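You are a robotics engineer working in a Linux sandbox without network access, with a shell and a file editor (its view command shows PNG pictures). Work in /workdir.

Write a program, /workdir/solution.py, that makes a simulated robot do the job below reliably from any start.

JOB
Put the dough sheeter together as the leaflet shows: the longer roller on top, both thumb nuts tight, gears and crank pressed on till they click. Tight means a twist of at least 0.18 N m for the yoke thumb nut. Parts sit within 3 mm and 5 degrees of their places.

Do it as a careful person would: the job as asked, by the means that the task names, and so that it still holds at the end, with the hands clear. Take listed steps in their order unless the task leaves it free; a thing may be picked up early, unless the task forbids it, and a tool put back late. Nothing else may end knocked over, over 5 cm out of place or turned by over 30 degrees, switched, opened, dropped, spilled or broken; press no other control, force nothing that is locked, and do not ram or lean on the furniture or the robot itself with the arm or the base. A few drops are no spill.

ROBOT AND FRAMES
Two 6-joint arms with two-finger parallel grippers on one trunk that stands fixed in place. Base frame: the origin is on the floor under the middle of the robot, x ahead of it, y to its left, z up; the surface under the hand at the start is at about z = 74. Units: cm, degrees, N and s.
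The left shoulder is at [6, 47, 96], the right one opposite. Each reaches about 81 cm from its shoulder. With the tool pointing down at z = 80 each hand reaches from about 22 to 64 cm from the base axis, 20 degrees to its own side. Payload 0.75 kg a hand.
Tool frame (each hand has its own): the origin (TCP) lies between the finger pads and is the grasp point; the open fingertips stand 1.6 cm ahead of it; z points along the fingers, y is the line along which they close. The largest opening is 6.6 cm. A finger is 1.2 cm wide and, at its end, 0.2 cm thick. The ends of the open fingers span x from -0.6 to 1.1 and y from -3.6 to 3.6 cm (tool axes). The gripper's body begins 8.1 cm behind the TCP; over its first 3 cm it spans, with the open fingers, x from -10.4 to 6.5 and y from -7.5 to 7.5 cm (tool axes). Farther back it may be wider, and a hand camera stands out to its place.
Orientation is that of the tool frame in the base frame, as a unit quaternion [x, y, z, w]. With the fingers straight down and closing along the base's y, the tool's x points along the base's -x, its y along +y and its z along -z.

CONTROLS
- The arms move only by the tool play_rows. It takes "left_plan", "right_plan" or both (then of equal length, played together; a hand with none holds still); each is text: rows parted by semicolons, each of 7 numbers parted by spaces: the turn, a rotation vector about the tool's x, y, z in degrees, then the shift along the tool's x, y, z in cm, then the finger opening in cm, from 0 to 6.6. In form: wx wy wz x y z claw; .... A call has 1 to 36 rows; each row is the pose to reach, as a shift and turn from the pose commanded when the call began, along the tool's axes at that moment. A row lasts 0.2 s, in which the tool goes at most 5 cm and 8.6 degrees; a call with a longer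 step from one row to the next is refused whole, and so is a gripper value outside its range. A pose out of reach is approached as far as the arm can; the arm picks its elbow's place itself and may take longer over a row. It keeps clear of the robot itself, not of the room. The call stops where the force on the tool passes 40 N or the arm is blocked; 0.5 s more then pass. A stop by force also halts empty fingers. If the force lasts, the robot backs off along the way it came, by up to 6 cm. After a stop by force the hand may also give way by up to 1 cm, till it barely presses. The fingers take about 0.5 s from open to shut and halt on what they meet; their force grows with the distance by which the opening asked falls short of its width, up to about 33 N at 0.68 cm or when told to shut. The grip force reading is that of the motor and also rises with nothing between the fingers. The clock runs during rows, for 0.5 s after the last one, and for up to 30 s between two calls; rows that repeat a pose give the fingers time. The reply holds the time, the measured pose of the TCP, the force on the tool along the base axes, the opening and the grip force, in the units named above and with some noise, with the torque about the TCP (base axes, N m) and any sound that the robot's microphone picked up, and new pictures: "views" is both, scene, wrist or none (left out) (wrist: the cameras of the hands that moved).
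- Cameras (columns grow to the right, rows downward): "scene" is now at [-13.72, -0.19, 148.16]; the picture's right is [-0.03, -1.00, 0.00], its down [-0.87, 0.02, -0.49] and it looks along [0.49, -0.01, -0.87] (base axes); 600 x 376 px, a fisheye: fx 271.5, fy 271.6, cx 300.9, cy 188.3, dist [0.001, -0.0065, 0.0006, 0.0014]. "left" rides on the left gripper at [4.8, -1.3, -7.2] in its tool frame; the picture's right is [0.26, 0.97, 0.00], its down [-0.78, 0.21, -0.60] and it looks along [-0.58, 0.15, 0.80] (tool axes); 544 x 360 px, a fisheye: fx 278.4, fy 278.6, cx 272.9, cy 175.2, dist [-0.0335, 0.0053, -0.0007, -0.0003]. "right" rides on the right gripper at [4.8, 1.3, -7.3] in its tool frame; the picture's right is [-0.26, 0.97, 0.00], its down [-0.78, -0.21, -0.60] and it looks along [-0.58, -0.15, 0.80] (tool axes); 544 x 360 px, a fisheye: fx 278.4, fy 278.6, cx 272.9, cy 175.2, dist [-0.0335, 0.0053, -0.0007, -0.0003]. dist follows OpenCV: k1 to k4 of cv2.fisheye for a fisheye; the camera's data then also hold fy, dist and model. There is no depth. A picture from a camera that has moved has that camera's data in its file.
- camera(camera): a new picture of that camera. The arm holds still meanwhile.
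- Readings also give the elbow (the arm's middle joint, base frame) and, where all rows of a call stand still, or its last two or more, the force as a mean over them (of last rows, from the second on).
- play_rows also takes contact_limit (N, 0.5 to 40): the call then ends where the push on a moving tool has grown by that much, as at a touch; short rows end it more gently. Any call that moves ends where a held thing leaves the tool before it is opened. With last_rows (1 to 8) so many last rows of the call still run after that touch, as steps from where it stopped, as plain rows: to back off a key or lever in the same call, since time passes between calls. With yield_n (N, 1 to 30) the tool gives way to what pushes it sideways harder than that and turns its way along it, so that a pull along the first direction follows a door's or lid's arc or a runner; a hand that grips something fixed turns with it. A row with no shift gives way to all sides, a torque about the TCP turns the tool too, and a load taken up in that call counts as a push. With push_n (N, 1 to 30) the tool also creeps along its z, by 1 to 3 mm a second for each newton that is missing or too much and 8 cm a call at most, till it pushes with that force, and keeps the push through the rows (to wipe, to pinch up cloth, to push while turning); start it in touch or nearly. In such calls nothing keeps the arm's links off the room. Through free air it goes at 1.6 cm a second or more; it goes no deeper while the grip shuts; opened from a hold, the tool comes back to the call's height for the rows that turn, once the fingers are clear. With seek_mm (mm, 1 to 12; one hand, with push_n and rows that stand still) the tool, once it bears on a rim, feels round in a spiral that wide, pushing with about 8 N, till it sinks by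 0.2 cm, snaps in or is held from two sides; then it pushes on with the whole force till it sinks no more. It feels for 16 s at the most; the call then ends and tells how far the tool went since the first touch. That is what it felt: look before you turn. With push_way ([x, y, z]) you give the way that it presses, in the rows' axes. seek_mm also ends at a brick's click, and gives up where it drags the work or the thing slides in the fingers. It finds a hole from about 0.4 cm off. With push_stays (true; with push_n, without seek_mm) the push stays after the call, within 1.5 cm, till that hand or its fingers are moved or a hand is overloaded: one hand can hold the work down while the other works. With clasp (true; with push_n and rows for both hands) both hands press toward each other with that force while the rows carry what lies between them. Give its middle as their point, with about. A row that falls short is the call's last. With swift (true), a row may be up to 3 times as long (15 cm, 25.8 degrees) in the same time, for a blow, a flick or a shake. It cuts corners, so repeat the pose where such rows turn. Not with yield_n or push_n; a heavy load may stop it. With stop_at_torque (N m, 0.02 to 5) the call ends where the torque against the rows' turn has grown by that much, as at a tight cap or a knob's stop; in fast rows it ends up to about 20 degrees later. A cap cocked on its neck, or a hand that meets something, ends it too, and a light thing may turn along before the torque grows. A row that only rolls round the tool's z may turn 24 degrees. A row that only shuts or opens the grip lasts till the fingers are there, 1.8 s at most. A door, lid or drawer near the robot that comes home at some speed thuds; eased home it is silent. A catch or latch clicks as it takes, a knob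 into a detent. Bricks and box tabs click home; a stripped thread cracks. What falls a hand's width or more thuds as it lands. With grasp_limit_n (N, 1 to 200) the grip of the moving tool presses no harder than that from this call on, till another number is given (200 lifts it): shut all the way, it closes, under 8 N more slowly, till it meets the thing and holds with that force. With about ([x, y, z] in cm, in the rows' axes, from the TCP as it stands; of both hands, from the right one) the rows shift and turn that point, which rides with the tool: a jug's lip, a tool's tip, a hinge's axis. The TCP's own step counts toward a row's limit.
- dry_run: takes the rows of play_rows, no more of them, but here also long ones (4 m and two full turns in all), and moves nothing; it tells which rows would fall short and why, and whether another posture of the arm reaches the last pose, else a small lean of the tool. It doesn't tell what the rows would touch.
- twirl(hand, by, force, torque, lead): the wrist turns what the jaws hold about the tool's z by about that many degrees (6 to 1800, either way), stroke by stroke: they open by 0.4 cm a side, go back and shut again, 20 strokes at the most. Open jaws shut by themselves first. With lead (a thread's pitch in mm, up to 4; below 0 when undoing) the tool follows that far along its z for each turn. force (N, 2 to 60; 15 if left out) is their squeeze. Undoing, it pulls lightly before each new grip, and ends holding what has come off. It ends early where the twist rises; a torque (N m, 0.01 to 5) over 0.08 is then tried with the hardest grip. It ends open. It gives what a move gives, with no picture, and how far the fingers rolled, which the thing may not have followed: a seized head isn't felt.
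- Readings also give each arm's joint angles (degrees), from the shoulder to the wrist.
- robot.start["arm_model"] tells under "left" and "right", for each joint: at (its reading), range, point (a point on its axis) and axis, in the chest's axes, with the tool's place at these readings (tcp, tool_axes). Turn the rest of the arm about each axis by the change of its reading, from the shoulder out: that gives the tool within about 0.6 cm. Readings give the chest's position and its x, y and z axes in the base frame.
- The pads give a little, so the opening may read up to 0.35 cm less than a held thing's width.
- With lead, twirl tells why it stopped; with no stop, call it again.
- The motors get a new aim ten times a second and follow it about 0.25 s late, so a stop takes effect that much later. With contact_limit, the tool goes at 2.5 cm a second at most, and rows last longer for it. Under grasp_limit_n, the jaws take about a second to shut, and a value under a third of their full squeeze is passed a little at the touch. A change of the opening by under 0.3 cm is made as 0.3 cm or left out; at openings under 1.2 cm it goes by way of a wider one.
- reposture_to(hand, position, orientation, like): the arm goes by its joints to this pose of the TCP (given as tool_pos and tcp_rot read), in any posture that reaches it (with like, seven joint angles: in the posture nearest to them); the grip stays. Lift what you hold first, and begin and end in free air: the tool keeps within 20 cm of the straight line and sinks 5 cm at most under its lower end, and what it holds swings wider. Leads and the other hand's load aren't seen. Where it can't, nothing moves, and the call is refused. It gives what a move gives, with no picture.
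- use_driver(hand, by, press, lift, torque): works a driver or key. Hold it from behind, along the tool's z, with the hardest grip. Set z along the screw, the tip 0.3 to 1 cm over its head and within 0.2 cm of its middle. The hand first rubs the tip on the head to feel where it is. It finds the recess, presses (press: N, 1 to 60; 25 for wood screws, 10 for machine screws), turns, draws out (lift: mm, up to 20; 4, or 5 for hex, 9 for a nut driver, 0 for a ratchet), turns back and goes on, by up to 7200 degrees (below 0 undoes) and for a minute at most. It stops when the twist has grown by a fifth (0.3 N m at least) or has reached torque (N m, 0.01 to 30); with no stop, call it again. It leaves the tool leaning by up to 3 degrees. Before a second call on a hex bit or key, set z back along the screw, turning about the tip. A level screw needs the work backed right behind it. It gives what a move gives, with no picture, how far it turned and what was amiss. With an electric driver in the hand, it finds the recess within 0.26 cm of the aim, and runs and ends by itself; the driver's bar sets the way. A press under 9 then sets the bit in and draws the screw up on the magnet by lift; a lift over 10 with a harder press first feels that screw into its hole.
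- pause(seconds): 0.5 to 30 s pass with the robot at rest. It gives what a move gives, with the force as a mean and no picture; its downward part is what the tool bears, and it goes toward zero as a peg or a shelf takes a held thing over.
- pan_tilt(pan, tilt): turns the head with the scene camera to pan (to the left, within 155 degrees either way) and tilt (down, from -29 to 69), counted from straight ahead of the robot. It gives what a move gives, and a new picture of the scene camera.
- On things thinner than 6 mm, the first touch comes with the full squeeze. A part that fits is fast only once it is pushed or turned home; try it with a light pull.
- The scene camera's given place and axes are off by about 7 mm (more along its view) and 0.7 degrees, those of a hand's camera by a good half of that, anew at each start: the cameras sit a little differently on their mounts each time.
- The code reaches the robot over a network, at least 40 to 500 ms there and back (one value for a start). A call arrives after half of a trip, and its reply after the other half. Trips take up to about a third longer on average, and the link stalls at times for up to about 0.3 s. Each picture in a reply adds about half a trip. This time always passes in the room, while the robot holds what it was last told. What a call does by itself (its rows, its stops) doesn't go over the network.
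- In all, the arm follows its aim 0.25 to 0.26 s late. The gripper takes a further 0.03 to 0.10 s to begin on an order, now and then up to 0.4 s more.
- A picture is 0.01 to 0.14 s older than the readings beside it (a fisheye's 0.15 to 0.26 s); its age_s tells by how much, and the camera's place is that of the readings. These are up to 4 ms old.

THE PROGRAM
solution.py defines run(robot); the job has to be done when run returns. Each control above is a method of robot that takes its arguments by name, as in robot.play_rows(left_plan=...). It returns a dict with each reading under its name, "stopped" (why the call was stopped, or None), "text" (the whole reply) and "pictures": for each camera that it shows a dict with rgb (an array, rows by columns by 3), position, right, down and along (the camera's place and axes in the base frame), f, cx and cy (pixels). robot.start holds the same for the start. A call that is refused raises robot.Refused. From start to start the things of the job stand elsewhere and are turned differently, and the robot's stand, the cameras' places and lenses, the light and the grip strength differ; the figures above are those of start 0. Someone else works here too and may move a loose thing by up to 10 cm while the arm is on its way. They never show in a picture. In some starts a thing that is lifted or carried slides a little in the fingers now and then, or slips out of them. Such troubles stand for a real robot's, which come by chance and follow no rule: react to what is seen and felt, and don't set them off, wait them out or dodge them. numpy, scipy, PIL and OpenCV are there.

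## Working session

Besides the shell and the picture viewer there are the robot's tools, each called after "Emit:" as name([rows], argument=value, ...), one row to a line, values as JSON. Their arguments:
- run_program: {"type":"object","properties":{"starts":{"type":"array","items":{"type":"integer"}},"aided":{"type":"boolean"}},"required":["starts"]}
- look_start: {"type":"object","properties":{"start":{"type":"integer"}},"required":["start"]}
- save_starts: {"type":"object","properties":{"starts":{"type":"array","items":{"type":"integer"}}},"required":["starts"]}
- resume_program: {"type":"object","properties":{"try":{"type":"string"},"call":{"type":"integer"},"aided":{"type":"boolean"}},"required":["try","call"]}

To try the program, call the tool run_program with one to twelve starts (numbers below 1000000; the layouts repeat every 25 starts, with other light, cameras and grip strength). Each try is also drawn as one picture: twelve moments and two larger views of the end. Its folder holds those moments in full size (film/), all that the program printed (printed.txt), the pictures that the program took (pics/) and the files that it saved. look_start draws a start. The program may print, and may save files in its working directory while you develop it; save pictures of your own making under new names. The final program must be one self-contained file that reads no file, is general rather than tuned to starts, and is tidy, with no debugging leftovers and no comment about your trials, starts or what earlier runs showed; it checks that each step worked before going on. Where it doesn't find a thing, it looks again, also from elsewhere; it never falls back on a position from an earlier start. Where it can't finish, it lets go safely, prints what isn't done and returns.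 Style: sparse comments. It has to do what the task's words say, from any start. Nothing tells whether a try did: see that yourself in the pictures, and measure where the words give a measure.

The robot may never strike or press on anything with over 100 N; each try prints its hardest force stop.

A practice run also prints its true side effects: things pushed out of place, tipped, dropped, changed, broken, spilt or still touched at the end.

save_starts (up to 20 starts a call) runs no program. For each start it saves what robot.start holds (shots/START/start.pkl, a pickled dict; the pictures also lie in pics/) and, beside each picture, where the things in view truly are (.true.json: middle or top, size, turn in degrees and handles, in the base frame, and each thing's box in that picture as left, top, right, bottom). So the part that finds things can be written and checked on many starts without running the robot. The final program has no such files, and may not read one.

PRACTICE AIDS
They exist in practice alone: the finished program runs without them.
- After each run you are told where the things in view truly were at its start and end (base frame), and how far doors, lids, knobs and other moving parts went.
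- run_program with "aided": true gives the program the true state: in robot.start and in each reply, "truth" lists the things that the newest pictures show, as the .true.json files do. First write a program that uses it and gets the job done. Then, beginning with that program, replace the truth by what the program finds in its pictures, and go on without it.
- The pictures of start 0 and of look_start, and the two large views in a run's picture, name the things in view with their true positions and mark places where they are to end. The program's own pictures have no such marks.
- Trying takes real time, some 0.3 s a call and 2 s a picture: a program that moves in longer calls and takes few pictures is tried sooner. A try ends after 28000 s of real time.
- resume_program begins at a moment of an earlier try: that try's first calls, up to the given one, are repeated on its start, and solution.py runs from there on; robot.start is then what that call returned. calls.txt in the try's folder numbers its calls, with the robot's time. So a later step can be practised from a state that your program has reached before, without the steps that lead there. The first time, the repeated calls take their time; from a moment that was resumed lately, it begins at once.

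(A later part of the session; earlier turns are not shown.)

```bash
cd /workdir && cat src/85_job.py src/83_check.py
```

```text
# ---------------------------------------------------------------- the job

class Assembly(Checking):
    def pick_up(self, seat):
        """Ends with a part for the seat in a hand."""
        for attempt in range(8):
            self.look_for(self.kinds.values(), min(self.patience, 6))
            self.patience = 6 * self.complete()
            if not any(part.certain for part in self.loose(seat.kind)):
                self.look_for([seat.kind], 15)
            plans = [(Planner(self, part).fetch(seat), part) for part in self.loose(seat.kind) if part.certain]
            if not plans:
                raise Setback(f'no {seat.kind.name} was found')
            (cost, first, second), part = min(plans, key=lambda plan: plan[0][0])
            if cost > AWKWARD and part.kind.colour != 'steel' and attempt % 4 < 3 and self.shove(part):
                continue
            if first is None:
                raise Setback(f'the {seat.kind.name} cannot be reached')
            say(seat.name, 'cost', cost, first.arm.hand, 'direct' if second.site.seat else 'relay', part.centre, 't', self.robot.t, 'call', self.robot.n)  # dbg
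            ready = self.hover(part, first)
            if ready:
                return self.take(*ready)
            if not any(norm(other.centre - part.centre) > 0.8 for other in self.loose(seat.kind)):
                self.mishaps.append(first.tool)
        raise Setback(f'no {seat.kind.name} could be taken up')

    def bring(self, seat):
        """Ends with a part for the seat in a hand, just before the seat."""
        for _ in range(8):
            if not self.held:
                self.pick_up(seat)
            (arm, part), = self.held.items()
            stance = Planner(self, part).onward(arm, seat)
            if stance.pose is None:
                raise Setback(f'there is no place to take the {part.kind.name} to')
            if not stance.site.seat:
                self.lay(stance)
                continue
            self.move(arm, arm.chain.joints(stance.clear), rest=2)
            view = arm.look()
            if not self.check_hold(arm, view):
                return Approach(arm, part, stance, self.frame_near(view, seat), self.frame)
        raise Setback(f'the {seat.name} could not be brought to the frame')

    def put_in(self, approach):
        arm, part, seat = approach.arm, approach.part, approach.seat
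        say('  short', approach.short, 'z', arm.tool[:3, 2], arm.hand)  # dbg
        threaded = seat.kind.name == 'thumb nut'
        arm.way_out = approach.tool(seat.depth + 2)
        self.mishaps.append(approach.tool(approach.short))
        approach.line_up(seat.catches[0])
        for catch in seat.catches:
            approach.feel_past(catch, 0.75 if threaded else 0.65)
        if seat.snaps:
            approach.press_home()
        elif not threaded:
            approach.lower()
        say('  down', approach.left, approach.offset, arm.reading('wrist_force'))  # dbg
        self.mishaps.pop()
        self.let_go(arm, arm.width + 0.6)
        part.pose, part.seat = shift(threaded * THREAD * Z) @ self.frame @ approach.home, seat
        if abs(arm.tool[:3, 1] @ self.frame[:3, :3] @ seat.way) > 0.15:
            arm.slide(arm.tool @ shift(-2.5 * Z))
            arm.way_out = arm.way_out @ shift(-2.5 * Z)
        arm.back_out()
        self.confirm(part, arm, np.inf if seat.snaps else 0.4 + threaded * THREAD)

    def tighten(self, nut):
        home = self.frame @ nut.seat.pose
        turning = Turning(*best_stroke(self, nut, home))
        arm, above = turning.arm, shift(3 * Z) @ turning.tools[0]
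        say('tighten', arm.hand, above[:3, 2], turning.angles[-1])  # dbg
        self.go(arm, arm.chain.joints(above), NUT_OPENING)
        pose = self.read_seat(arm.look(), arm, nut)
        height, tight = self.shortfall(nut.seat, nut.pose if pose is None else pose), False
        arm.way_out = above
        for _ in range(int(4 + 8 * 360 / turning.angles[-1])):
            turned, resisted = turning.run_down(height)
            height -= PITCH * turned / 360
            nut.pose = shift(max(height, 0) * Z) @ home
            tight = resisted and height < 0.3 and turning.twist_home()
            if tight:
                break
        arm.back_out()
        if not tight:
            raise Setback(f'the {nut.seat.name} is not tight')
        nut.pose = home
        self.confirm(nut, arm, 0.35)

    def occupant(self, seat):
        return next((part for part in self.parts if part.seat is seat), None)

    def fit(self, seat):
        if seat.name == 'red gear':
            mate = self.occupant(self.seats[self.seats.index(seat) - 1])
            phase = untwist(inverse(self.frame @ mate.seat.pose) @ mate.pose)[5]
            seat.turns = spin(Z, 18 - phase) @ turns_about(Z, 36)
        part = self.occupant(seat)
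        if part and part.stuck and self.shortfall(seat, part.pose) > (THREAD + 0.2) * (seat.kind.name == 'thumb nut'):
            self.take_back(part)
        if not self.occupant(seat):
            self.put_in(self.bring(seat))
        if seat.kind.name == 'thumb nut':
            self.tighten(self.occupant(seat))

    def persist(self, step, *arguments, tries=7):
        """Repeats a step until it has worked."""
        for left in reversed(range(tries)):
            try:
                self.recover()
                return step(*arguments)
            except (Setback, self.robot.Refused) as setback:
                note('SETBACK', *[a.name for a in arguments], str(setback).split(';')[0][-70:], 'call', self.robot.n)  # dbg
                if not left:
                    raise Setback(str(setback)) from None

    def assemble(self):
        if self.calibration is None:
            self.persist(self.set_up, tries=3)
        for seat in self.seats:
            if seat not in self.done:
                keep(self, f's{self.seats.index(seat)}')  # dbg
                self.persist(self.fit, seat)
                self.done.append(seat)

    def clear_hands(self):
        """Lays down what a hand still holds, and draws both arms back."""
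        for arm, part in list(self.held.items()):
            stance = Planner(self, part).aside(arm)
            if stance.pose is None:
                raise Setback(f'there is no place to lay the {part.kind.name} down')
            self.lay(stance)
        for arm in self.arms:
            self.park(arm)


def run(robot):
    job = Assembly(robot)
    try:
        job.assemble()
        print('The dough sheeter is put together.')
    except Setback as setback:
        print(f'Stopped, since {setback}. Not done:', ', '.join(seat.name for seat in job.seats if seat not in job.done))
    try:
        job.persist(job.clear_hands, tries=4)
    except Setback as setback:
        print(f'The hands are not clear: {setback}.')


# ---------------------------------------------------------------- checking a seat

class Checking(Handling):
    def colour_of(self, view, arm, part, others):
        """How much of what the picture should show of a part has its colour."""
        glance = self.glance(view, arm)
        if glance is None:
            return 0
        pixels = np.argwhere(glance.silhouette(part.kind.painted, part.pose))[:, ::-1]
        pixels = pixels[view.inside(pixels)][::len(pixels) // 300 + 1]
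        if not len(pixels):
            return 0
        reach = norm(part.centre - view.eye) + np.linspace(-1, 1, 100) * part.kind.shape.radius
        points = view.eye + view.rays(pixels)[:, None] * reach[:, None]
        inside = part.kind.solid.nearest(carry(inverse(part.pose), points)) < 0
        shown = inside.any(1) & ~view.hidden(points[np.arange(len(points)), inside.argmax(1)], others)
        return view.lookup(glance.shares[part.kind.colour], pixels[shown]).sum() / (shown.sum() + 5)

    def read_seat(self, view, arm, part):
        """The pose of a part in its seat, or on the way into it, if the picture plainly shows it there."""
        seat, shape = part.seat, part.kind.shape
        log_view(self, view, arm, part, 'seated')  # dbg
        tweak = self.frame_near(view, seat) @ inverse(self.frame)
        others = [(other, tweak @ T) for other, T in self.scenery([part])]
        home, axes = tweak @ part.pose, tweak @ self.frame @ shift(seat.pose[:3, 3])
        along = np.abs(seat.way)
        turns = np.arange(-180, 180, 4) if seat.kind.name == 'crank' else np.arange(-16, 17, 4) if seat.snaps else [0]
        steps = lattice(np.arange(-0.6, seat.depth + 0.3, 0.15), turns)
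        moves = axes @ twist(np.c_[-steps[:, :1] * seat.way, steps[:, 1:] * along]) @ inverse(axes)
        spread = np.r_[0.04 + 0.16 * along, 0.7 + 4 * seat.snaps * along]
        fits = [fit_edges([view], shape, T, spread, axes, others, (4, 3, 2)) for T in [home] + rank_moves(view, shape, home, moves, others)]
        fit = max(fits, key=lambda fit: fit.quality + 0.08 * (fit is fits[0]))
        colour = self.colour_of(view, arm, Part(part.kind, fit.pose), others)
        say('  seated', fit.quality, fit.support, colour, 'short', self.shortfall(seat, inverse(tweak) @ fit.pose))  # dbg
        if fit.support > 25 and (fit.quality > 0.66 or fit.quality + colour ** 2 / 2 > 0.8):
            return inverse(tweak) @ fit.pose
        return None

    def shortfall(self, seat, pose):
        middle = seat.kind.shape.centre * (Z if seat.snaps else 1)
        return (carry(seat.pose, middle) - carry(inverse(self.frame) @ pose, middle)) @ seat.way

    def view_seat(self, part):
        """Brings a camera to where it sees much of a seated part, from the side. Returns the arm."""
        shape, others, fingers, choices = part.kind.shape, self.scenery([part]), fingers_shape(OPEN), []
        for arm in self.arms:
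            for q in self.viewpoints(arm, np.tile(part.centre, (1500, 1)), (16, 26), lowest=15)[:25]:
                tool = arm.chain.tool(q)
                view = arm.lens.copy(tool @ arm.mount, None)
                view.screens = [(fingers, tool)]
                *_, rate, weights = view.edges(shape, part.pose, others)
                choices.append((np.abs(rate @ self.frame[:3, :3] @ part.seat.way) @ weights / (15 + travel(arm.q, q)), arm, q))
        if not choices:
            raise Setback(f'the {part.seat.name} cannot be looked at')
        _, arm, q = max(choices, key=lambda choice: choice[0])
        self.go(arm, q, OPEN)
        return arm

    def confirm(self, part, arm, allowed=0.4):
        """Looks whether a part is in its seat. One that is not counts as stuck on the way in, or as lost."""
        seat, stuck = part.seat, []
        for look in range(5):
            arm = self.view_seat(part) if look else arm
            pose = self.read_seat(arm.look(), arm, part)
            if pose is None:
                continue
            if self.shortfall(seat, pose) < allowed:
                part.pose = part.pose @ spin(Z, seat.snaps * untwist(inverse(part.pose) @ pose)[5])
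                return
            stuck.append(pose)
            if len(stuck) == 2:
                part.pose, part.stuck = pose, True
                raise Setback(f'the {seat.name} is not down in its seat')
        self.forget(part)
        raise Setback(f'the {seat.name} is not in its seat')

    def take_back(self, part):
        """Draws a stuck part out again."""
        seat, planner, turns = part.seat, Planner(self, part), part.kind.turns
        out = -(seat.depth + 3 - self.shortfall(seat, part.pose)) * self.frame[:3, :3] @ seat.way
        site = Site(part.pose @ turns, np.zeros(len(turns)), seat, np.tile(out, (len(turns), 1)))
        stance = min((planner.stance(arm, site, grip) for arm in self.arms for grip in part.kind.grips),
                     key=lambda stance: stance.cost + (stance.grip.costs if stance.arm else 0))
        if stance.arm is None:
            raise Setback(f'the {seat.name} is stuck out of reach')
        self.go(stance.arm, stance.arm.chain.joints(stance.clear), self.widest(part, stance))
        self.take(part, stance)
```

```bash
cd /workdir && cat src/40_arm.py src/70_cell.py
```

```text
# ---------------------------------------------------------------- the arms

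OPEN = 6.6
PARKED = np.array([-5, -35, 122, 0, 80, 0.0])
# How far the joints give to weight (degrees per N m) and to friction (degrees, and more per N m).
SAG = np.array([0, 0.135, 0.15, 0.5, 0.3, 0])
STICK = np.array([0.13, 0.35, 0.25, 0.17, 0.2, 0.25])
STICK_LOADED = np.array([0, 0.05, 0.06, 0, 0, 0])
GIVE = np.array([0.97, 0.15, 0.2, 0.75, 0.5, 2])
SCATTER = np.array([0.05, 0.12, 0.15, 0.12, 0.12, 0.15])


class Stopped(Setback):
    pass


class Arm:
    """One arm. Its readings are off by constant joint offsets, which the calibration finds."""

    def __init__(self, robot, hand, side):
        self.robot, self.hand, self.side = robot, hand, side
        self.nominal = Chain(side, shift(robot.start['chest position']) @ shift([6, -47 * side, 0]))
        self.chain = self.nominal
        self.offsets = np.zeros(6)
        axes = [[-0.2562 * side, 0.9666, 0], [-0.776, -0.2057 * side, -0.5962], [-0.5762, -0.1528 * side, 0.8029]]
        self.design_mount = self.mount = twist(untwist(rigid(np.transpose(axes), [4.84, 1.27 * side, -7.26])))
        self.opening, self.load = OPEN, 0.0
        self.learned = np.zeros((2, 6))
        self.finger_shapes, self.sounds = {}, []
        self.lens = View(robot.start['pictures'][hand])
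        self.note(robot.start)
        self.aim, self.lost = None, True
        self.way_out = None

    def note(self, reply):
        """Takes in a reply; the joint angles are sharpened with the other rounded readings."""
        self.reply = reply
        self.sounds += re.findall(r'^heard: (.*)', reply.get('text', ''), re.M)
        q = np.delete(np.array(self.reading('joint angles'), float), 2)
        tool = self.nominal.tool(q)
        turn = Rotation.from_quat(self.reading('tcp_rot')) * Rotation.from_matrix(tool[:3, :3]).inv()
        miss = np.r_[self.reading('tool_pos') - tool[:3, 3], turn.as_rotvec(degrees=True)]
        noise = np.repeat([0.012, 0.05], 3)
        A = self.nominal.jacobian(q) / noise[:, None]
        self.read = q + np.linalg.solve(A.T @ A + np.eye(6) / 0.035 ** 2, A.T @ (miss / noise))

    def reading(self, name):
        return np.array(self.reply[f'{self.hand}_{name}'])

    @property
    def q(self):
        return self.read + self.offsets

    @property
    def tool(self):
        return self.chain.tool(self.q)

    @property
    def width(self):
        return float(self.reading('width'))

    def fingers(self):
        gap = round(self.width, 2)
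        if gap not in self.finger_shapes:
            self.finger_shapes = {gap: fingers_shape(gap)}
        return self.finger_shapes[gap]

    def look(self):
        picture = self.robot.camera(camera=self.hand)['pictures'][self.hand]
        return View(picture, self.tool @ self.mount, [(self.fingers(), self.tool)])

    def reposed(self, read, view):
        """An earlier picture, placed by the present calibration."""
        tool = self.chain.tool(read + self.offsets)
        view.pose, view.screens = tool @ self.mount, [(view.screens[0][0], tool)]
        return view

    def lead(self, q, way):
        """How far the aim has to run ahead of joints that move one way (+1 or -1)."""
        torques = self.chain.weight_torques(q, self.load)
        return (way * (STICK + STICK_LOADED * np.abs(torques)) - SAG * torques
                + np.where(way > 0, self.learned[1], self.learned[0]))

    def slack_aim(self):
        """The aim that leaves the arm where it stands, with no pull on its friction."""
        return self.read + (self.lead(self.q, np.ones(6)) + self.lead(self.q, -np.ones(6))) / 2

    def resume(self):
        """Gives the arm a known aim, where it stands. It has to be in free air."""
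        aim = self.slack_aim()
        T = self.nominal.tool(aim)
        self.note(self.robot.reposture_to(
            hand=self.hand, position=T[:3, 3].tolist(), like=np.insert(aim, 2, 0).tolist(),
            orientation=Rotation.from_matrix(T[:3, :3]).as_quat().tolist()))
        self.aim, self.lost = aim, False

    def send(self, steps, **options):
        """Plays poses relative to the present aim."""
        rows = ';'.join(' '.join(f'{v:.4f}' for v in (*d[3:], *d[:3], self.opening)) for d in untwist(steps))
        self.note(self.robot.play_rows(**{f'{self.hand}_plan': rows}, **options))
        return self.reply['stopped'] or ('a pose is out of reach' if 'out of reach' in self.reply['text'] else None)

    def play(self, aims, **options):
        """Plays aims for the joints, with more rows between those that lie too far apart."""
        aims = np.vstack([self.aim, aims])
        T = self.nominal.tool(aims)
        d = untwist(inverse(T[:-1]) @ T[1:])
        turns = np.abs(np.diff(aims, axis=0))
        parts = np.where(turns[:, :5].any(1), np.maximum(norm(d[:, :3], axis=1) / 4.7, norm(d[:, 3:], axis=1) / 8.2), turns[:, 5] / 23)
        rows = np.vstack([np.linspace(a, b, int(n) + 2)[1:] for a, b, n in zip(aims, aims[1:], parts)])
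        for batch in np.array_split(rows, -(-len(rows) // 36)):
            stopped = self.send(inverse(self.nominal.tool(self.aim)) @ self.nominal.tool(batch), **options)
            self.aim = self.read.copy() if stopped else batch[-1]
            if stopped:
                self.lost = True
                raise Stopped(f'the {self.hand} arm stopped: {stopped}')

    def follow(self, path, pace=3.5, rest=0, extra=0.0, **options):
        """Follows joint angles at pace (cm a row), with the aim led by what weight and friction take."""
        path = np.vstack([self.q, path])
        T = self.chain.tool(path)
        d = untwist(inverse(T[:-1]) @ T[1:])
        cost = np.max([norm(d[:, :3], axis=1), norm(d[:, 3:], axis=1) / 2.1, np.abs(np.diff(path, axis=0)).max(1) / 3], 0)
        clock = np.r_[0, np.cumsum(cost / pace + 1e-9)]
        rows = int(clock[-1] + min(clock[-1], 1.5)) + 1
        speed = np.minimum(1, (np.minimum(np.arange(rows), np.arange(rows)[::-1]) + 1) / 2.5)
        times = np.r_[0, np.cumsum(speed)] / speed.sum() * clock[-1]
        path = np.column_stack([np.interp(times, clock, angles) for angles in path.T])
        leads = self.lead(path, 1), self.lead(path, -1)
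        lead, anchor, way, aims = self.aim - self.read, path[0], np.zeros(6), []
        for k in range(1, len(path)):
            moves = np.abs(path[k] - anchor) > 0.03
            way = np.where(moves, np.sign(path[k] - anchor), way)
            anchor = np.where(moves, path[k], anchor)
            wanted = np.where(moves, np.where(way > 0, leads[0][k], leads[1][k]) + extra, lead)
            if k == 1 and np.abs(wanted - lead).max() > 0.5:
                aims.append(path[0] - self.offsets + lead + 0.75 * (wanted - lead))
            lead = wanted
            aims.append(anchor - self.offsets + lead)
        self.play(aims + aims[-1:] * rest, **options)
        return way

    def learn(self, goal, way):
        miss = np.clip(goal - self.q, -0.5, 0.5)
        self.learned += 0.2 * miss * [way < 0, way > 0]

    def settle(self, goal, tolerance, axes=np.eye(3), point=TIP, tries=6):
        """Nudges joints until a point of the tool is within tolerance (shift and turn, along axes) of its goal."""
        extra = np.zeros((2, 6))
        for _ in range(tries):
            tool = self.tool
            turn = untwist(goal @ inverse(tool))[3:]
            miss = np.r_[(carry(goal, point) - carry(tool, point)) @ axes, turn @ axes] / tolerance
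            if np.abs(miss).max() < 1:
                return True
            J = self.chain.jacobian(self.q)
            J = np.r_[axes.T @ (J[:3] + np.radians(np.cross(J[3:].T, tool[:3, :3] @ point)).T), axes.T @ J[3:]]
            J /= np.asarray(tolerance)[:, None]
            choices = []
            for used in lattice(*[[0, 1]] * 6)[1:]:
                A = J * used
                step = np.linalg.solve(A.T @ A + 0.3 * np.eye(6), A.T @ miss)
                step[np.abs(step) < 0.035] = 0
                noise = ((J * SCATTER * (step != 0)) ** 2).sum()
                choices.append((((J @ step - miss) ** 2).sum() + 0.3 * noise + 1e3 * (not step.any()), step))
            step = min(choices, key=lambda choice: choice[0])[1]
            wanted = self.q + step
            way = self.follow([wanted], extra=np.where(step > 0, extra[1], extra[0]))
            extra += np.clip(wanted - self.q, -0.6, 0.6) * [way < 0, way > 0]
        return False

    def slide(self, goal, pace=1.5, **options):
        """Moves the tool straight to a pose."""
        path = self.chain.joints(glide(self.tool, goal))
        if slack(path).min() < -4 or np.abs(np.diff(np.vstack([self.q, path]), axis=0)).max() > 25:
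            raise Setback(f'the {self.hand} arm cannot go straight there')
        return path[-1], self.follow(path, pace, **options)

    def back_out(self, pace=1.2):
        """Leaves a tight spot by the way that was noted on going in."""
        self.slide(self.way_out, pace, rest=2)
        if norm((self.tool - self.way_out)[:3, 3]) > 2.5:
            raise Setback(f'the {self.hand} hand is caught')
        self.way_out = None

    def push(self, force, at):
        """Presses from where the arm stands with a force (N, base axes) through a point. Returns the force felt.

        A hard push ends as a blocked arm, but only after it has come to its full force.
        """
        J = self.chain.jacobian(self.q)
        moment = np.cross(at - self.tool[:3, 3], force) / 100
        try:
            self.play([self.slack_aim() + GIVE * (np.degrees(J[:3]).T @ force / 100 + J[3:].T @ moment)] * 4)
        except Stopped as stop:
            if 'left the tool' in str(stop):
                raise
            return force
        return -self.reading('mean force')

    def heard(self, *words):
        return any(word in sound for sound in self.sounds for word in words)

    def grip(self, opening, force=200):
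        self.opening = float(np.clip(opening, 0, OPEN))
        if self.send(np.array([EYE]), grasp_limit_n=force):
            self.aim, self.lost = self.read.copy(), True


# ---------------------------------------------------------------- the workplace

class Workplace:
    """The two arms, and what is known of the table they work at."""

    def __init__(self, robot):
        self.robot = robot
        self.arms = [Arm(robot, 'left', -1), Arm(robot, 'right', 1)]
        self.rng = np.random.default_rng(0)
        self.frame_shape = frame_shape()
        self.kinds = make_kinds()
        self.seats = make_seats(self.kinds)
        self.calibration = None
        self.leaflet = None
        self.flanks = np.array([-61.0, 61.0])
        self.parts = []
        self.held = {}
        self.mishaps = []

    @property
    def frame(self):
        return self.calibration.frame

    def other(self, arm):
        return self.arms[1 - self.arms.index(arm)]

    def furniture(self):
        """What never moves: the table, walls that may stand beside it, the robot's own stand, the frame and the leaflet."""
        bulk = [crate((-50, 150), (-150, 150), (0, TABLE)), crate((-30, 17.5), (-65, 65), (77, 83.4))]
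        bulk += [crate((-50, 150), (y, 3 * y), (0, 200)) for y in self.flanks]
        bulk += [rod(9, carry(a.nominal.base, -13 * Z), carry(a.nominal.base, 4 * Z)) for a in self.arms]
        if self.calibration is None:
            return bulk + [crate((20, 150), (-150, 150), (0, TABLE + 18))]
        return bulk + [b.at(self.frame) for b in frame_bulk()] + [b.at(self.leaflet) for b in leaflet_bulk()]

    def standing(self, but=()):
        return [part for part in self.parts if part not in but and part not in self.held.values()]

    def bulk(self, but=(), table=True):
        return self.furniture()[not table:] + [b.at(part.pose) for part in self.standing(but) for b in part.kind.bulk]

    def obstacles(self, but=(), table=True):
        return Obstacles(self.bulk(but, table))

    def traffic(self, arm, floor=TABLE + CLUTTER):
        """What a travelling arm keeps away from: also the other arm, and whatever may lie on the table."""
        return Obstacles(self.bulk() + [crate((18, 150), (-150, 150), (0, floor))] + arm_bulk(self.other(arm)))

    def scenery(self, but=()):
        return [(self.frame_shape, self.frame)] + [(part.kind.shape, part.pose) for part in self.standing(but)]

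    def body(self, arm):
        part = self.held.get(arm)
        return Body(arm.width, carry(part.grasp, part.kind.outline)) if part else hand_body(round(arm.opening, 1))

    def move(self, arm, goal, margin=2.0, rest=0):
        """Takes the arm through free air to a posture."""
        if arm.lost:
            arm.resume()
        body = self.body(arm)
        lowest = carry(arm.chain.tool([arm.q, goal]), body.balls[..., :3].reshape(-1, 3))[..., 2].min()
        obstacles = self.traffic(arm, min(TABLE + CLUTTER, lowest - 1))
        path, gaps = find_route(arm.chain, body, arm.load, obstacles, arm.q, goal, margin, self.rng)
        way = arm.follow(path, np.clip(1.2 * gaps, 1.2, 4.2), rest)
        arm.learn(goal, way)

    def park(self, arm):
        if np.abs(arm.q - PARKED)[:5].max() > 8:
            self.move(arm, np.r_[PARKED[:5], np.clip(arm.q[5], -100, 100)])

    def go(self, arm, goal, opening, margin=2.0):
        """Brings an empty hand to rest at a posture, with the other arm out of the way."""
        self.park(self.other(arm))
        arm.opening = opening
        self.move(arm, goal, margin, rest=2)

    def viewpoints(self, arm, targets, distances, lowest=40, margin=2.5):
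        """Random free postures whose camera looks at the targets from at least that many degrees above."""
        n = len(targets)
        camera = (shift(targets) @ spin(Z, self.rng.uniform(0, 360, n)) @ spin(Y, 180 - self.rng.uniform(0, 90 - lowest, n))
                  @ spin(Z, self.rng.uniform(0, 360, n)) @ shift(-self.rng.uniform(*distances, (n, 1)) * Z))
        q = arm.chain.joints(camera @ spin(X, -8) @ inverse(arm.mount))
        q = q[(slack(q) > 8) & (np.abs(q[:, 3]) < 100)][:300]
        return q[self.traffic(arm).gap(arm.chain, hand_body(OPEN), q, margin) >= margin] if len(q) else q

    def calibrate(self, arm):
        """Looks at the frame from many postures. Returns the pictures, with their readings."""
        taken = []
        for count in (7, 4, 4):
            targets = carry(self.frame, 8 * Z) + self.rng.normal(0, 1.5, (4000, 3))
            postures = self.viewpoints(arm, targets, (21, 30), lowest=25, margin=4.5)
            new = []
            for q in self.calibration.most_telling(arm, postures, count):
                self.move(arm, q, margin=4.5, rest=2)
                new.append((arm.read, arm.look()))
            taken += new
            self.calibration.see_fingers(arm, [view for _, view in taken])
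            for read, view in new:
                self.calibration.see_frame(arm, read, arm.reposed(read, view), self.frame_shape, wide=True)
                view.cache.clear()
            self.calibration.solve()
            if arm in self.calibration.mounts and self.calibration.agreeing(arm) >= 6:
                return taken
        raise Setback(f'the {arm.hand} arm could not be calibrated')
```

```bash
cd /workdir && cat src/72_plan.py
```

```text
# ---------------------------------------------------------------- choosing arm and grip

HOVER = 5.5
RELAY_COST, AWKWARD = 12, 33


def posture_cost(arm, q, load=0.0):
    room = slack(q - arm.offsets)
    strains = (10 - room) / 5, (60 - q[..., 2]) / 15, (shoulder_torque(q, load) - LIFT_LIMIT + 0.5) / 0.45
    return np.where(room > 1.2, (np.maximum(0, strains) ** 2).sum(0), np.inf)


@dataclass(eq=False)
class Site:
    """Poses of a part that serve alike, each with a cost; at a seat also with the shift that takes the part clear."""
    poses: np.ndarray
    costs: np.ndarray
    seat: Seat = None
    outs: np.ndarray = None

    def exits(self, tools, i):
        """Tool poses from which to come and to which to go, the best first."""
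        if self.seat:
            return [shift(self.outs[i]) @ tools]
        back = -tools[..., :3, 2]
        return [shift(far * unit(back + up * Z)) @ tools for far, up in ((HOVER, 0.3), (HOVER, 0), (HOVER, 3), (2.5, 0))]


def table_site(kind, pose, cost=0.0):
    return Site(pose @ kind.turns, np.full(len(kind.turns), cost))


def seat_site(seat, frame, turns=None):
    turns = next(t for t in (turns, seat.turns, seat.kind.turns) if t is not None)
    shorts = np.repeat(seat.shorts, len(turns))
    outs = -(seat.depth + 3 - shorts)[:, None] * (frame[:3, :3] @ seat.way)
    return Site(frame @ products(seat.short_by(seat.shorts), turns), 1.5 * shorts, seat, outs)


@dataclass
class Stance:
    """How an arm stands at a site: the part's pose, the tool's, and the tool's when it is clear."""
    cost: float = np.inf
    arm: Arm = None
    site: Site = None
    grip: Grips = None
    pose: np.ndarray = None
    tool: np.ndarray = None
    clear: np.ndarray = None


class Planner:
    """Chooses how to take one part to its seat: straight, or by laying it down and gripping it anew."""

    def __init__(self, place, part):
        self.place, self.part, self.kind = place, part, part.kind
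        self.obstacles, self.standing = place.obstacles(but=[part]), place.obstacles(but=[part], table=False)
        balls = hand_body(3.0).balls.reshape(-1, 4)
        self.hull = balls[ConvexHull(balls[:, :3]).vertices]

    def reach_costs(self, arm, site, grips):
        """For each pose of the site and each grip, by the joints and the table alone."""
        tools = site.poses[:, None] @ grips
        costs = np.full(tools.shape[:2], np.inf)
        above = (tools[..., 2, :3] @ self.hull[:, :3].T - self.hull[:, 3]).min(-1) + tools[..., 2, 3] > TABLE
        tools, i = tools[above], np.nonzero(above)[0]
        q, there = arm.chain.joints(tools), arm.chain.joints(site.exits(tools, i)[-1])
        shunned = sum(7 * np.exp(-(norm(tools[:, :3, :3] - T[:3, :3], axis=(1, 2)) / 0.5) ** 2) * (norm((tools - T)[:, :3, 3], axis=1) < 4)
                      for T in self.place.mishaps)
        strain = posture_cost(arm, np.array([q, there]), self.kind.weight * (1.25 if site.seat else 1)).max(0)
        costs[above] = np.where(np.abs(there - q).max(-1) < 50, site.costs[i] + shunned + strain, np.inf)
        return costs

    def stance(self, arm, site, grip):
        """The best pose of the site that leaves room for the hand."""
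        costs = self.reach_costs(arm, site, grip.tools[None])[:, 0]
        body = hand_body(round(grip.widths + (0.5 if site.seat else SPARE), 1))
        order = [i for i in np.argsort(costs) if np.isfinite(costs[i])]
        tools = site.poses @ grip.tools
        best = Stance()
        for i in itertools.compress(order, self.obstacles.hand_gap(body, tools[order], 0.2) > 0.1):
            for k, clear in enumerate(site.exits(tools[i], i)):
                if costs[i] + k >= best.cost:
                    break
                way = glide(tools[i], clear, 1.0)
                q = arm.chain.joints(way)
                if slack(q - arm.offsets).min() < 1 or self.obstacles.gap(arm.chain, body, q, 0.2).min() < 0.1:
                    continue
                cost = costs[i] + k
                if not site.seat:
                    if self.kind.solid.hand_gap(body, inverse(site.poses[i]) @ glide(tools[i], clear, 0.3)[:12], 0.1).min() < 0.03:
                        continue
                    swept = self.standing.nearest(carry(way[1:] @ inverse(grip.tools), self.kind.outline[::5]))
                    cost += 6 * (1 - self.standing.hand_gap(body, way, 1.0).min()) ** 2 + 15 * (swept.min() < 0)
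                if cost < best.cost:
                    best = Stance(cost, arm, site, grip, site.poses[i], tools[i], clear)
        return best

    def makeshift_grips(self, count):
        """Random grips, for a part that lies awkwardly."""
        rng, pose = self.place.rng, self.part.pose
        points = carry(pose, self.kind.outline[rng.integers(len(self.kind.outline), size=(count, 2))].mean(1))
        points[:, 2] = rng.uniform(TABLE + 0.2, np.maximum(points[:, 2], TABLE + 0.6))
        tools = (shift(points) @ spin(Z, rng.uniform(0, 360, count)) @ spin(X, 180 + rng.normal(0, 12, count))
                 @ spin(Y, rng.uniform(-70, 60, count)) @ shift(-TIP))
        site, found = Site(pose[None], np.zeros(1)), NO_GRIPS
        for some in np.array_split(inverse(pose) @ tools, count // 4000):
            for arm in self.place.arms:
                grips = self.kind.makeshift_grips(some[np.isfinite(self.reach_costs(arm, site, some)[0])][:400])
                grips = grips[grips.gaps(self.obstacles, pose, SPARE, 0.2) > 0.1]
                found += grips[grips.gaps(self.kind.solid, EYE, SPARE, 0.1) > 0.05]
            if len(found) > 300:
                break
        return found[np.argsort(found.costs)[:120]]

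    def relay_sites(self, count):
        """Free places on the table, mostly where both arms reach; dearer where a missing part may lie."""
        place, rng, kind, n = self.place, self.place.rng, self.kind, 60 * count
        spots = np.c_[rng.uniform([23, -45], [60, 45], (n, 2)), np.full(n, TABLE)]
        far = np.max([norm(spots - arm.chain.base[:3, 3], axis=1) for arm in place.arms], 0)
        spots = spots[rng.random(n) < np.where(far < 66, 1, 0.08)]
        rests = np.array(kind.rests)[np.maximum(0, rng.integers(-2, len(kind.rests), len(spots)))]
        poses = shift(spots) @ spin(Z, rng.uniform(0, 360, len(spots))) @ rests
        points = kind.outline[::len(kind.outline) // 30]
        inner, unsure = ~fatten(~place.top, 2), fatten(place.suspicion() > 0.1, 1) & (not place.complete())
        free = (T for T in poses if self.standing.nearest(carry(T, points)).min() > 3 and place.cell_values(inner, carry(T, points)).all())
        return [table_site(kind, T, 8 * place.cell_values(unsure, carry(T, points)).mean()) for T in itertools.islice(free, count)]

    def search(self, sites, grips, holder=None):
        """The cheapest chain of grips from the first site to the last: its cost and its first two stances.

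        With a holder, the part is in that arm's hand, by the last of the grips.
        """
        arms = self.place.arms
        holds = list(itertools.product(arms, range(len(grips))))
        costs = np.array([np.concatenate([self.reach_costs(arm, site, grips.tools).min(0) for arm in arms]) for site in sites])
        fees = np.array([RELAY_COST + 0.03 * norm((site.poses[0] - sites[-1].poses[0])[:3, 3]) for site in sites[:-1]] + [0])
        costs[-1, np.tile(grips.costs, len(arms)) >= MAKESHIFT] = np.inf
        stances = {}
        if holder:
            hold = holds.index((holder, len(grips) - 1))
            costs[:, np.arange(len(holds)) % len(grips) == len(grips) - 1] += np.where(np.array(arms) == holder, 0, np.inf)
            costs[0] = np.where(np.arange(len(holds)) == hold, 0, np.inf)
            stances[0, hold] = None
        for _ in range(1500):
            ahead = np.r_[np.full(len(sites) - 1, np.inf), 0]
            for _ in range(4):
                onward = (costs + (ahead + fees)[:, None])[1:]
                totals = costs + np.tile(grips.costs, len(arms)) + onward.min(0)
                ahead[:-1] = totals[:-1].min(1)
            if not np.isfinite(ahead[0]):
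                break
            chain, at = [], 0
            while at != len(sites) - 1 and len(chain) < 8:
                hold = totals[at].argmin()
                chain += [(at, hold), (1 + onward[:, hold].argmin(), hold)]
                at = chain[-1][0]
            unchecked = [link for link in chain[:1] + chain[:0:-1] if link not in stances]
            if not unchecked:
                return ahead[0], stances[chain[0]], stances[chain[1]]
            for at, hold in unchecked:
                arm, k = holds[hold]
                stances[at, hold] = self.stance(arm, sites[at], grips[k])
                costs[at, hold] = stances[at, hold].cost
                if stances[at, hold].pose is None:
                    break
        return np.inf, None, None

    def fetch(self, seat):
        """The cost of bringing the part from the table to the seat, and how to take it up."""
        start, goal, grips = table_site(self.kind, self.part.pose), seat_site(seat, self.place.frame), self.kind.grips
        best = self.search([start, goal], grips)
        for relays, samples, good in ((60, 12000, RELAY_COST), (120, 120000, 1e3)):
            if best[0] > good:
                found = self.search([start, *self.relay_sites(relays), goal], grips + self.makeshift_grips(samples))
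                best = min(best, found, key=lambda plan: plan[0])
        return best

    def onward(self, arm, seat, firm=True):
        """Where to take the part that an arm holds: to its seat, or to a place on the table."""
        firm = firm and self.kind.holds_firmly(inverse(self.part.grasp))
        held = Grips(inverse(self.part.grasp)[None], arm.width, 0 if firm else MAKESHIFT)
        goal = seat_site(seat, self.place.frame)
        stance = self.stance(arm, goal, held[0]) if firm else Stance()
        for relays in (80, 240):
            if stance.cost > 2 * RELAY_COST:
                found = self.search([goal, *self.relay_sites(relays), goal], self.kind.grips + held, arm)
                stance = found[2] or stance
                if found[2]:
                    break
        return stance

    def aside(self, arm):
        """Where to lay down the part that an arm holds, and be done with it."""
        held = Grips(inverse(self.part.grasp), arm.width, 0)
        return min([Stance()] + [self.stance(arm, site, held) for site in self.relay_sites(60)], key=lambda stance: stance.cost)

    def poking_poses(self, points, tip=TIP):
        """Random tool poses that bring a point of the tool down on the points."""
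        n, rng = len(points), self.place.rng
        turns = (spin(Z, rng.uniform(0, 360, n)) @ spin(Y, 180 - np.degrees(np.arccos(rng.uniform(0.3, 1, n))))
                 @ spin(Z, rng.uniform(0, 360, n)))
        return shift(points) @ turns @ shift(-tip)

    def ease(self, spot):
        """In how many ways a hand gets to a spot of the table, from 0 to 2."""
        tools, shares = self.poking_poses(np.tile(np.r_[spot[:2], TABLE + 0.8], (3000, 1))), []
        for arm in self.place.arms:
            q = arm.chain.joints(tools)
            q = q[slack(q - arm.offsets) > 1.2]
            shares += [len(q) * (self.obstacles.gap(arm.chain, hand_body(0.0), q[:120], 0.2) > 0.1).mean()] if len(q) else []
        return sum(shares) / len(tools)

    def helpful_moves(self):
        """Free ways over the table to where the part is easier to grip, the best first."""
        place, points = self.place, carry(self.part.pose, self.kind.outline)
        moves = [move for far in (2.5, 5, 9) for move in carry(turns_about(Z, 24), far * X)
                 if self.standing.nearest(points[::8] + np.linspace(0.3, 1, 6)[:, None, None] * move).min() > 0.5
                 and place.cell_values(place.top, points + 2 * move).all()]
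        gains = np.array([self.ease(self.part.centre + move) for move in moves]) - 1.3 * self.ease(self.part.centre)
        return [moves[i] for i in np.argsort(-gains) if gains[i] > 0]

    def shove(self, move, arm, body, tip):
        """Tool poses by which a point of the tool comes down behind the part and pushes it along, if there are any."""
        rng, way, n = self.place.rng, unit(move), 30000
        itself = Obstacles([b.at(self.part.pose) for b in self.kind.bulk])
        spots = self.part.centre - rng.uniform(-2, self.kind.shape.radius + 2, (n, 1)) * way + rng.normal(0, 0.25, (n, 3))
        spots[:, 2] = rng.uniform(TABLE + 0.35, max(2 * self.part.centre[2] - TABLE - 0.4, TABLE + 0.6), n)
        tools = self.poking_poses(spots[(itself.nearest(spots) > 0.3) & (itself.nearest(spots + 1.5 * way) < 0.1)], tip)
        ends = shift(move + 0.5 * way) @ tools
        able = (slack(arm.chain.joints(np.array([tools, ends])) - arm.offsets) > 1.2).all(0)
        tools = tools[able & (tools[:, :3, 2] @ (way - 1.4 * Z) > 0)][:600]
        gaps = np.minimum(self.obstacles.hand_gap(body, tools, 0.6), itself.hand_gap(body, tools, 0.6))
        costs = 0.3 * carry(tools, tip)[:, 2] - 2 * gaps - 0.5 * tools[:, :3, 2] @ way
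        for T in tools[gaps > 0.15][costs[gaps > 0.15].argsort()][:25]:
            end = shift(move + 0.5 * way) @ T
            for up in (1, 0):
                stops = [shift(3 * unit(up * Z - T[:3, 2])) @ T, T, end, shift(2.5 * unit(up * Z - T[:3, 2]) - 0.5 * way) @ end]
                legs = [glide(a, b, 0.7) for a, b in zip(stops, stops[1:])]
                q = arm.chain.joints(np.concatenate(legs))
                if (slack(q - arm.offsets).min() > 1 and itself.hand_gap(body, legs[0], 0.2).min() > 0.12
                        and self.obstacles.gap(arm.chain, body, q, 0.2).min() > 0.1):
                    return stops
        return None
```

```bash
cd /workdir && cat src/60_kinds.py
```

```text
# ---------------------------------------------------------------- the parts

SPARE = 0.7
MAKESHIFT = 14
TILTS = np.arange(-60, 61, 7.5)
LEANING = (TILTS / 30) ** 2


def grip_poses(point, closing, toward, tilts, slant=0.5):
    """Tool poses with the fingertips at a point, tilted about the line that they close along."""
    upright = rigid(np.column_stack([np.cross(closing, toward), closing, toward]), point)
    back = shift(-slant * np.abs(np.sin(np.radians(tilts)))[:, None] * toward)
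    return back @ upright @ spin(Y, tilts) @ shift(-TIP)


def turns_about(axis, step):
    return spin(axis, np.arange(0, 360, step))


def products(a, b):
    return (a[:, None] @ b[None]).reshape(-1, 4, 4)


def flips(height):
    return np.array([EYE, shift(height * Z) @ spin(X, 180)])


@dataclass
class Grips:
    """Tool poses in a part's axes, with the part's width between the fingers and a cost for each."""
    tools: np.ndarray
    widths: np.ndarray
    costs: np.ndarray

    def __post_init__(self):
        self.widths, self.costs = (np.broadcast_to(a, self.tools.shape[:-2]) for a in (self.widths, self.costs))

    def __getitem__(self, i):
        return Grips(self.tools[i], self.widths[i], self.costs[i])

    def __add__(self, other):
        return Grips(*map(np.concatenate, zip(vars(self).values(), vars(other).values())))

    def __len__(self):
        return len(self.tools)

    def gaps(self, obstacles, pose, spare, enough):
        gaps = np.zeros(len(self))
        for width in np.unique(self.widths):
            same = self.widths == width
            gaps[same] = obstacles.hand_gap(hand_body(round(width + spare, 1)), pose @ self.tools[same], enough)
        return gaps


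NO_GRIPS = Grips(np.zeros((0, 4, 4)), 0, 0)


class Kind:
    """What parts of one kind have in common.

    turns are the moves that leave a part the same to the fingers, rests the ways it can lie on the table.
    """

    def __init__(self, name, colour, shape, bulk, turns, rests, grips=(), weight=0.03, painted=None):
        self.name, self.colour, self.shape, self.bulk, self.turns, self.weight = name, colour, shape, bulk, turns, weight
        self.painted = painted or shape.solids
        self.solid = Obstacles(bulk)
        self.outline = shape.points[::max(1, len(shape.points) // 400)]
        corners = np.vstack(shape.solids)
        self.rests = [shift(-np.r_[carry(T, shape.centre)[:2], carry(T, corners)[:, 2].min()]) @ T for T in rests]
        grips = sum(grips, NO_GRIPS)
        self.grips = grips[grips.gaps(self.solid, EYE, 0.5, 0.1) > 0.05]

    def alike(self, a, b):
        d = untwist(inverse(a) @ b @ self.turns)
        return ((norm(d[:, :3], axis=1) < 1) & (norm(d[:, 3:], axis=1) < 21)).any()

    def upright(self, pose):
        return (pose @ self.turns)[:, 2, :3].dot(self.rests[0][2, :3]).max() > 0.95

    def holds_firmly(self, tool):
        """Whether a tool pose is much like one of the grips that serve at the seat."""
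        proper = products(self.turns, self.grips.tools[self.grips.costs < MAKESHIFT])
        return ((norm(carry(proper, TIP) - carry(tool, TIP), axis=1) < 0.8) & (np.abs(proper[:, :3, 1] @ tool[:3, 1]) > 0.95)).any()

    def makeshift_grips(self, tools):
        """Those of any tool poses that would hold the part, centred on it, and dearer the less square they are."""
        line = np.arange(-3.2, 3.21, 0.08)
        points = carry(tools, TIP - 0.2 * Z + line[:, None] * Y)
        inside = self.solid.nearest(points) < 0
        ends = np.c_[inside.argmax(1), len(line) - 1 - inside[:, ::-1].argmax(1)]
        touches = np.take_along_axis(points, ends[..., None], 1)
        normals = unit(np.stack([self.solid.nearest(touches + 0.2 * a) - self.solid.nearest(touches - 0.2 * a)
                                 for a in np.eye(3)], -1))
        slant = angle_between(normals * [[-1], [1]], tools[:, None, :3, 1]).max(1)
        tools = tools @ shift(line[ends].mean(1)[:, None] * Y)
        x, y, z = np.moveaxis(carry(inverse(tools), self.outline[::2]) - TIP, -1, 0)
        widths = 2 * np.where((z < 0.1) & (np.abs(x) < 0.7 - 0.35 * z), np.abs(y) + 0.1 * z, 0).max(1)
        lever = norm(touches.mean(1) - self.shape.centre, axis=1) * self.weight / 0.03
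        grips = Grips(tools, np.ceil(4 * widths) / 4, MAKESHIFT + slant / 2.5 + lever)
        return grips[inside.any(1) & (slant < 35) & (lever < 15) & (widths > 0.3) & (widths < OPEN - SPARE - 0.25)]


HALF_TURNS = turns_about(Z, 180)


def bearing_kind(name, colour, height, top, bottom, level):
    grips = [Grips(grip_poses(level * Z, X, -Z, TILTS), 2.3, LEANING)]
    grips += [Grips(grip_poses(height / 2 * Z, closing, -Z, np.arange(45, 316, 15), 0) @ shift(height / 5 * Z), width, 5)
              for closing, width in ((X, 2.3), (Y, 3.6))]
    bulk = [crate((-1.15, 1.15), (-1.2, 1.2), (0, height))] + [crate((s * 0.87, s * 1.15), (-1.8, 1.8), (0, height)) for s in SIDES]
    same = top == bottom
    return Kind(name, colour, bearing_shape(height, top, bottom), bulk,
                products(HALF_TURNS, flips(height)) if same else HALF_TURNS,
                [EYE, spin(Y, 90), spin(X, 90)] + [spin(X, 180)] * (not same), grips)


def roller_kind(name, end):
    grips = [Grips(grip_poses([-deep, 0, along], s * Y, -X, TILTS[2:-2], 0), 3.6, LEANING[2:-2] + along ** 2 + 6 * (0.6 - deep))
             for s in SIDES for along in (-1.5, 0, 1.5) for deep in (0.3, 0.6)]
    bulk = [rod(1.8, -BARREL * Z, BARREL * Z), rod(0.6, -JOURNAL * Z, end * Z)]
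    return Kind(name, 'steel', roller_shape(end), bulk, turns_about(Z, 7.5), [spin(X, 90)], grips, weight=0.3)


def yoke_kind():
    grips = [Grips(grip_poses([0, y, 0.22], X, -Z, TILTS), 1.8, LEANING + abs(y)) for y in (0, -1.5, 1.5)]
    grips += [Grips(grip_poses(0.5 * (Z - X), s * Z, -X, TILTS[::2]), 1.0, 4) for s in SIDES]
    return Kind('yoke', 'green', yoke_shape(), [crate((-0.9, 0.9), (-4, 4), (0, 1))], products(HALF_TURNS, flips(1)),
                [EYE, spin(Y, 90)], grips)


def nut_kind():
    grips = [Grips(grip_poses(0.25 * Z, X, -Z, TILTS, 0.4), 2.5, LEANING),
             Grips(grip_poses(0.6 * Z - 0.4 * X, Z, -X, TILTS[8:9]), 1.2, MAKESHIFT)]
    return Kind('thumb nut', 'brass', nut_shape(), [rod(1.26, (0, 0, 0), 1.2 * Z)], products(turns_about(Z, 15), flips(1.2)),
                [EYE, spin(X, 90)], grips)


def gear_kind(name, colour):
    grips = [Grips(grip_poses(1.2 * Z, X, -Z, TILTS), 2.06, LEANING / 2),
             Grips(grip_poses(1.7 * Z, X, -Z, np.array([-100, -90, -75, 75, 90, 100]), 0) @ shift(0.4 * Z), 2.06, 4),
             Grips(grip_poses(0.45 * Z, X, -Z, np.arange(-180, 180, 15), 0) @ shift(0.25 * Z), 4.3, MAKESHIFT)]
    return Kind(name, colour, gear_shape(), [rod(2.17, (0, 0, 0), 0.95 * Z), rod(1.03, 0.95 * Z, 2.2 * Z)],
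                turns_about(Z, 12), [EYE, spin(X, 180), spin(X, 132), spin(X, 90)], grips)


def crank_kind():
    steep = np.arange(0, 91, 7.5)
    grips = [Grips(grip_poses([0, -0.35 * t, level], s * X, -Z, -s * t * steep), 2.1, 8 * (level - 0.65) + (steep / 60) ** 2)
             for s in SIDES for t in SIDES for level in (0.65, 0.85)]
    grips += [Grips(grip_poses([3, 0.55 * t, 0.25], s * Z, t * Y, TILTS), 0.5, MAKESHIFT + LEANING) for s in SIDES for t in SIDES]
    grips += [Grips(grip_poses([6, 0, level], s * X, -Z, np.arange(-135, 136, 15), 0) @ shift(0.45 * Z), 1.88, MAKESHIFT + level / 4)
              for s in SIDES for level in (2, 3.5)]
    bulk = [rod(1.06, (0, 0, 0), 1.4 * Z), crate((0, 6.9), (-0.75, 0.75), (0, 0.5)), rod(0.95, (6, 0, 0.5), (6, 0, 6))]
    shape = crank_shape()
    return Kind('crank', 'wood', shape, bulk, EYE[None], [spin(X, 90) @ spin(Z, -1), spin(X, -90) @ spin(Z, 1), EYE],
                grips, weight=0.07, painted=shape.solids[2:])


def make_kinds():
    rest = rest_shape()
    kinds = [bearing_kind('bottom bearing', 'brass', 1.4, 1, 0, 0.25), bearing_kind('middle bearing', 'white', 3.7, 1, 1, 2.15),
             bearing_kind('top bearing', 'black', 3.4, 0, 1, 2.15), roller_kind('lower roller', 10.75),
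             roller_kind('upper roller', 12.25), yoke_kind(), nut_kind(), gear_kind('white gear', 'white'),
             gear_kind('red gear', 'red'), crank_kind(),
             Kind('roller rest', 'wood', rest, [crate(*np.c_[s.min(0), s.max(0)]) for s in rest.solids], HALF_TURNS, [EYE])]
    return {kind.name: kind for kind in kinds}


@dataclass(eq=False)
class Part:
    kind: Kind
    pose: np.ndarray
    grasp: np.ndarray = None
    seat: 'Seat' = None
    stuck: bool = False
    certain: bool = True  # a roller is, once two pictures agree on its shaft
    clarity: float = 0

    @property
    def centre(self):
        return carry(self.pose, self.kind.shape.centre)

    def matches(self, other):
        return other.kind is self.kind and self.kind.alike(self.pose, other.pose)


@dataclass(eq=False)
class Catch:
    """A rim on which a part may snag, so far short of its seat.

    The part passes it leaning by a twist, and feels for the way by swaying; both are in the frame's axes.
    """
    distance: float
    sways: np.ndarray
    lean: np.ndarray = 0


@dataclass(eq=False)
class Seat:
    """Where a part belongs, in the frame's axes.

    It goes in along way, is guided for the last depth cm and is let go at one of the shorts.
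    """
    name: str
    kind: Kind
    pose: np.ndarray
    way: np.ndarray
    depth: float
    catches: list
    shorts: tuple = (0,)
    turns: np.ndarray = None

    @property
    def snaps(self):
        return bool(self.way[1])

    def short_by(self, distance):
        return shift(-np.asarray(distance, float)[..., None] * self.way) @ self.pose


def make_seats(kinds):
    """In the leaflet's order."""
    x, y, z, roll, pitch, yaw = np.eye(6)

    def pair(name, place, level, top, last=None, **more):
        return [Seat(f'{word} {name}', kinds[name], shift([place, s * CHEEK, level]) @ spin(Z, 90), -Z, top - level,
                     [Catch(top - level, np.array([x, y, 6 * yaw]))] + ([last(s)] if last else []), **more)
                for word, s in (('left', 1), ('right', -1))]

    def barrel_end(side):
        return Catch(1.7, np.array([0.5 * x, y, 6 * roll]), side * (0.25 * y + 1.5 * roll))

    def pin(side):
        return Catch(1.0, np.array([x, 0.5 * y + np.degrees(0.5 / STUD) * yaw, 0 * x]))

    def roller(name, level):
        """The barrel dips one end between the bearings' flanges, and is then drawn toward that end."""
        return [Seat(name, kinds[name], shift(level * Z) @ spin(X, 90), -Z, POST_TOP + 1.8 - level,
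                     [Catch(distance, np.array([0.5 * x, y, 3 * yaw]), aside * y + 3 * roll)
                      for distance, aside in ((2.05, 0.45), (1.4, -0.4))])]

    def on_shaft(name, place, level, depth, *catches, **more):
        return [Seat(name, kinds[name], shift([0, place, level]) @ spin(X, 90), Y, depth,
                     [Catch(depth, np.array([x, z, 6 * pitch])), *catches], **more)]

    teeth = Catch(0.95, np.array([45 * pitch, 0.5 * z, 0.5 * x]))
    drops = tuple(np.arange(0, 3.6, 0.35))
    return (pair('bottom bearing', 0, SLOT_FLOOR, POST_TOP, shorts=drops) + roller('lower roller', LOWER_AXIS)
            + pair('middle bearing', 0, LOWER_AXIS, POST_TOP, barrel_end) + roller('upper roller', UPPER_AXIS)
            + pair('top bearing', 0, UPPER_AXIS, POST_TOP, barrel_end)
            + pair('yoke', 0, POST_TOP, STUD_TOP, pin) + pair('thumb nut', -STUD, POST_TOP + 1, STUD_TOP)
            + on_shaft('white gear', -JOURNAL, LOWER_AXIS, 2.0) + on_shaft('red gear', -JOURNAL, UPPER_AXIS, 3.5, teeth)
            + on_shaft('crank', -JOURNAL - 2.2, UPPER_AXIS, 1.3, turns=turns_about(Z, 15)))
```

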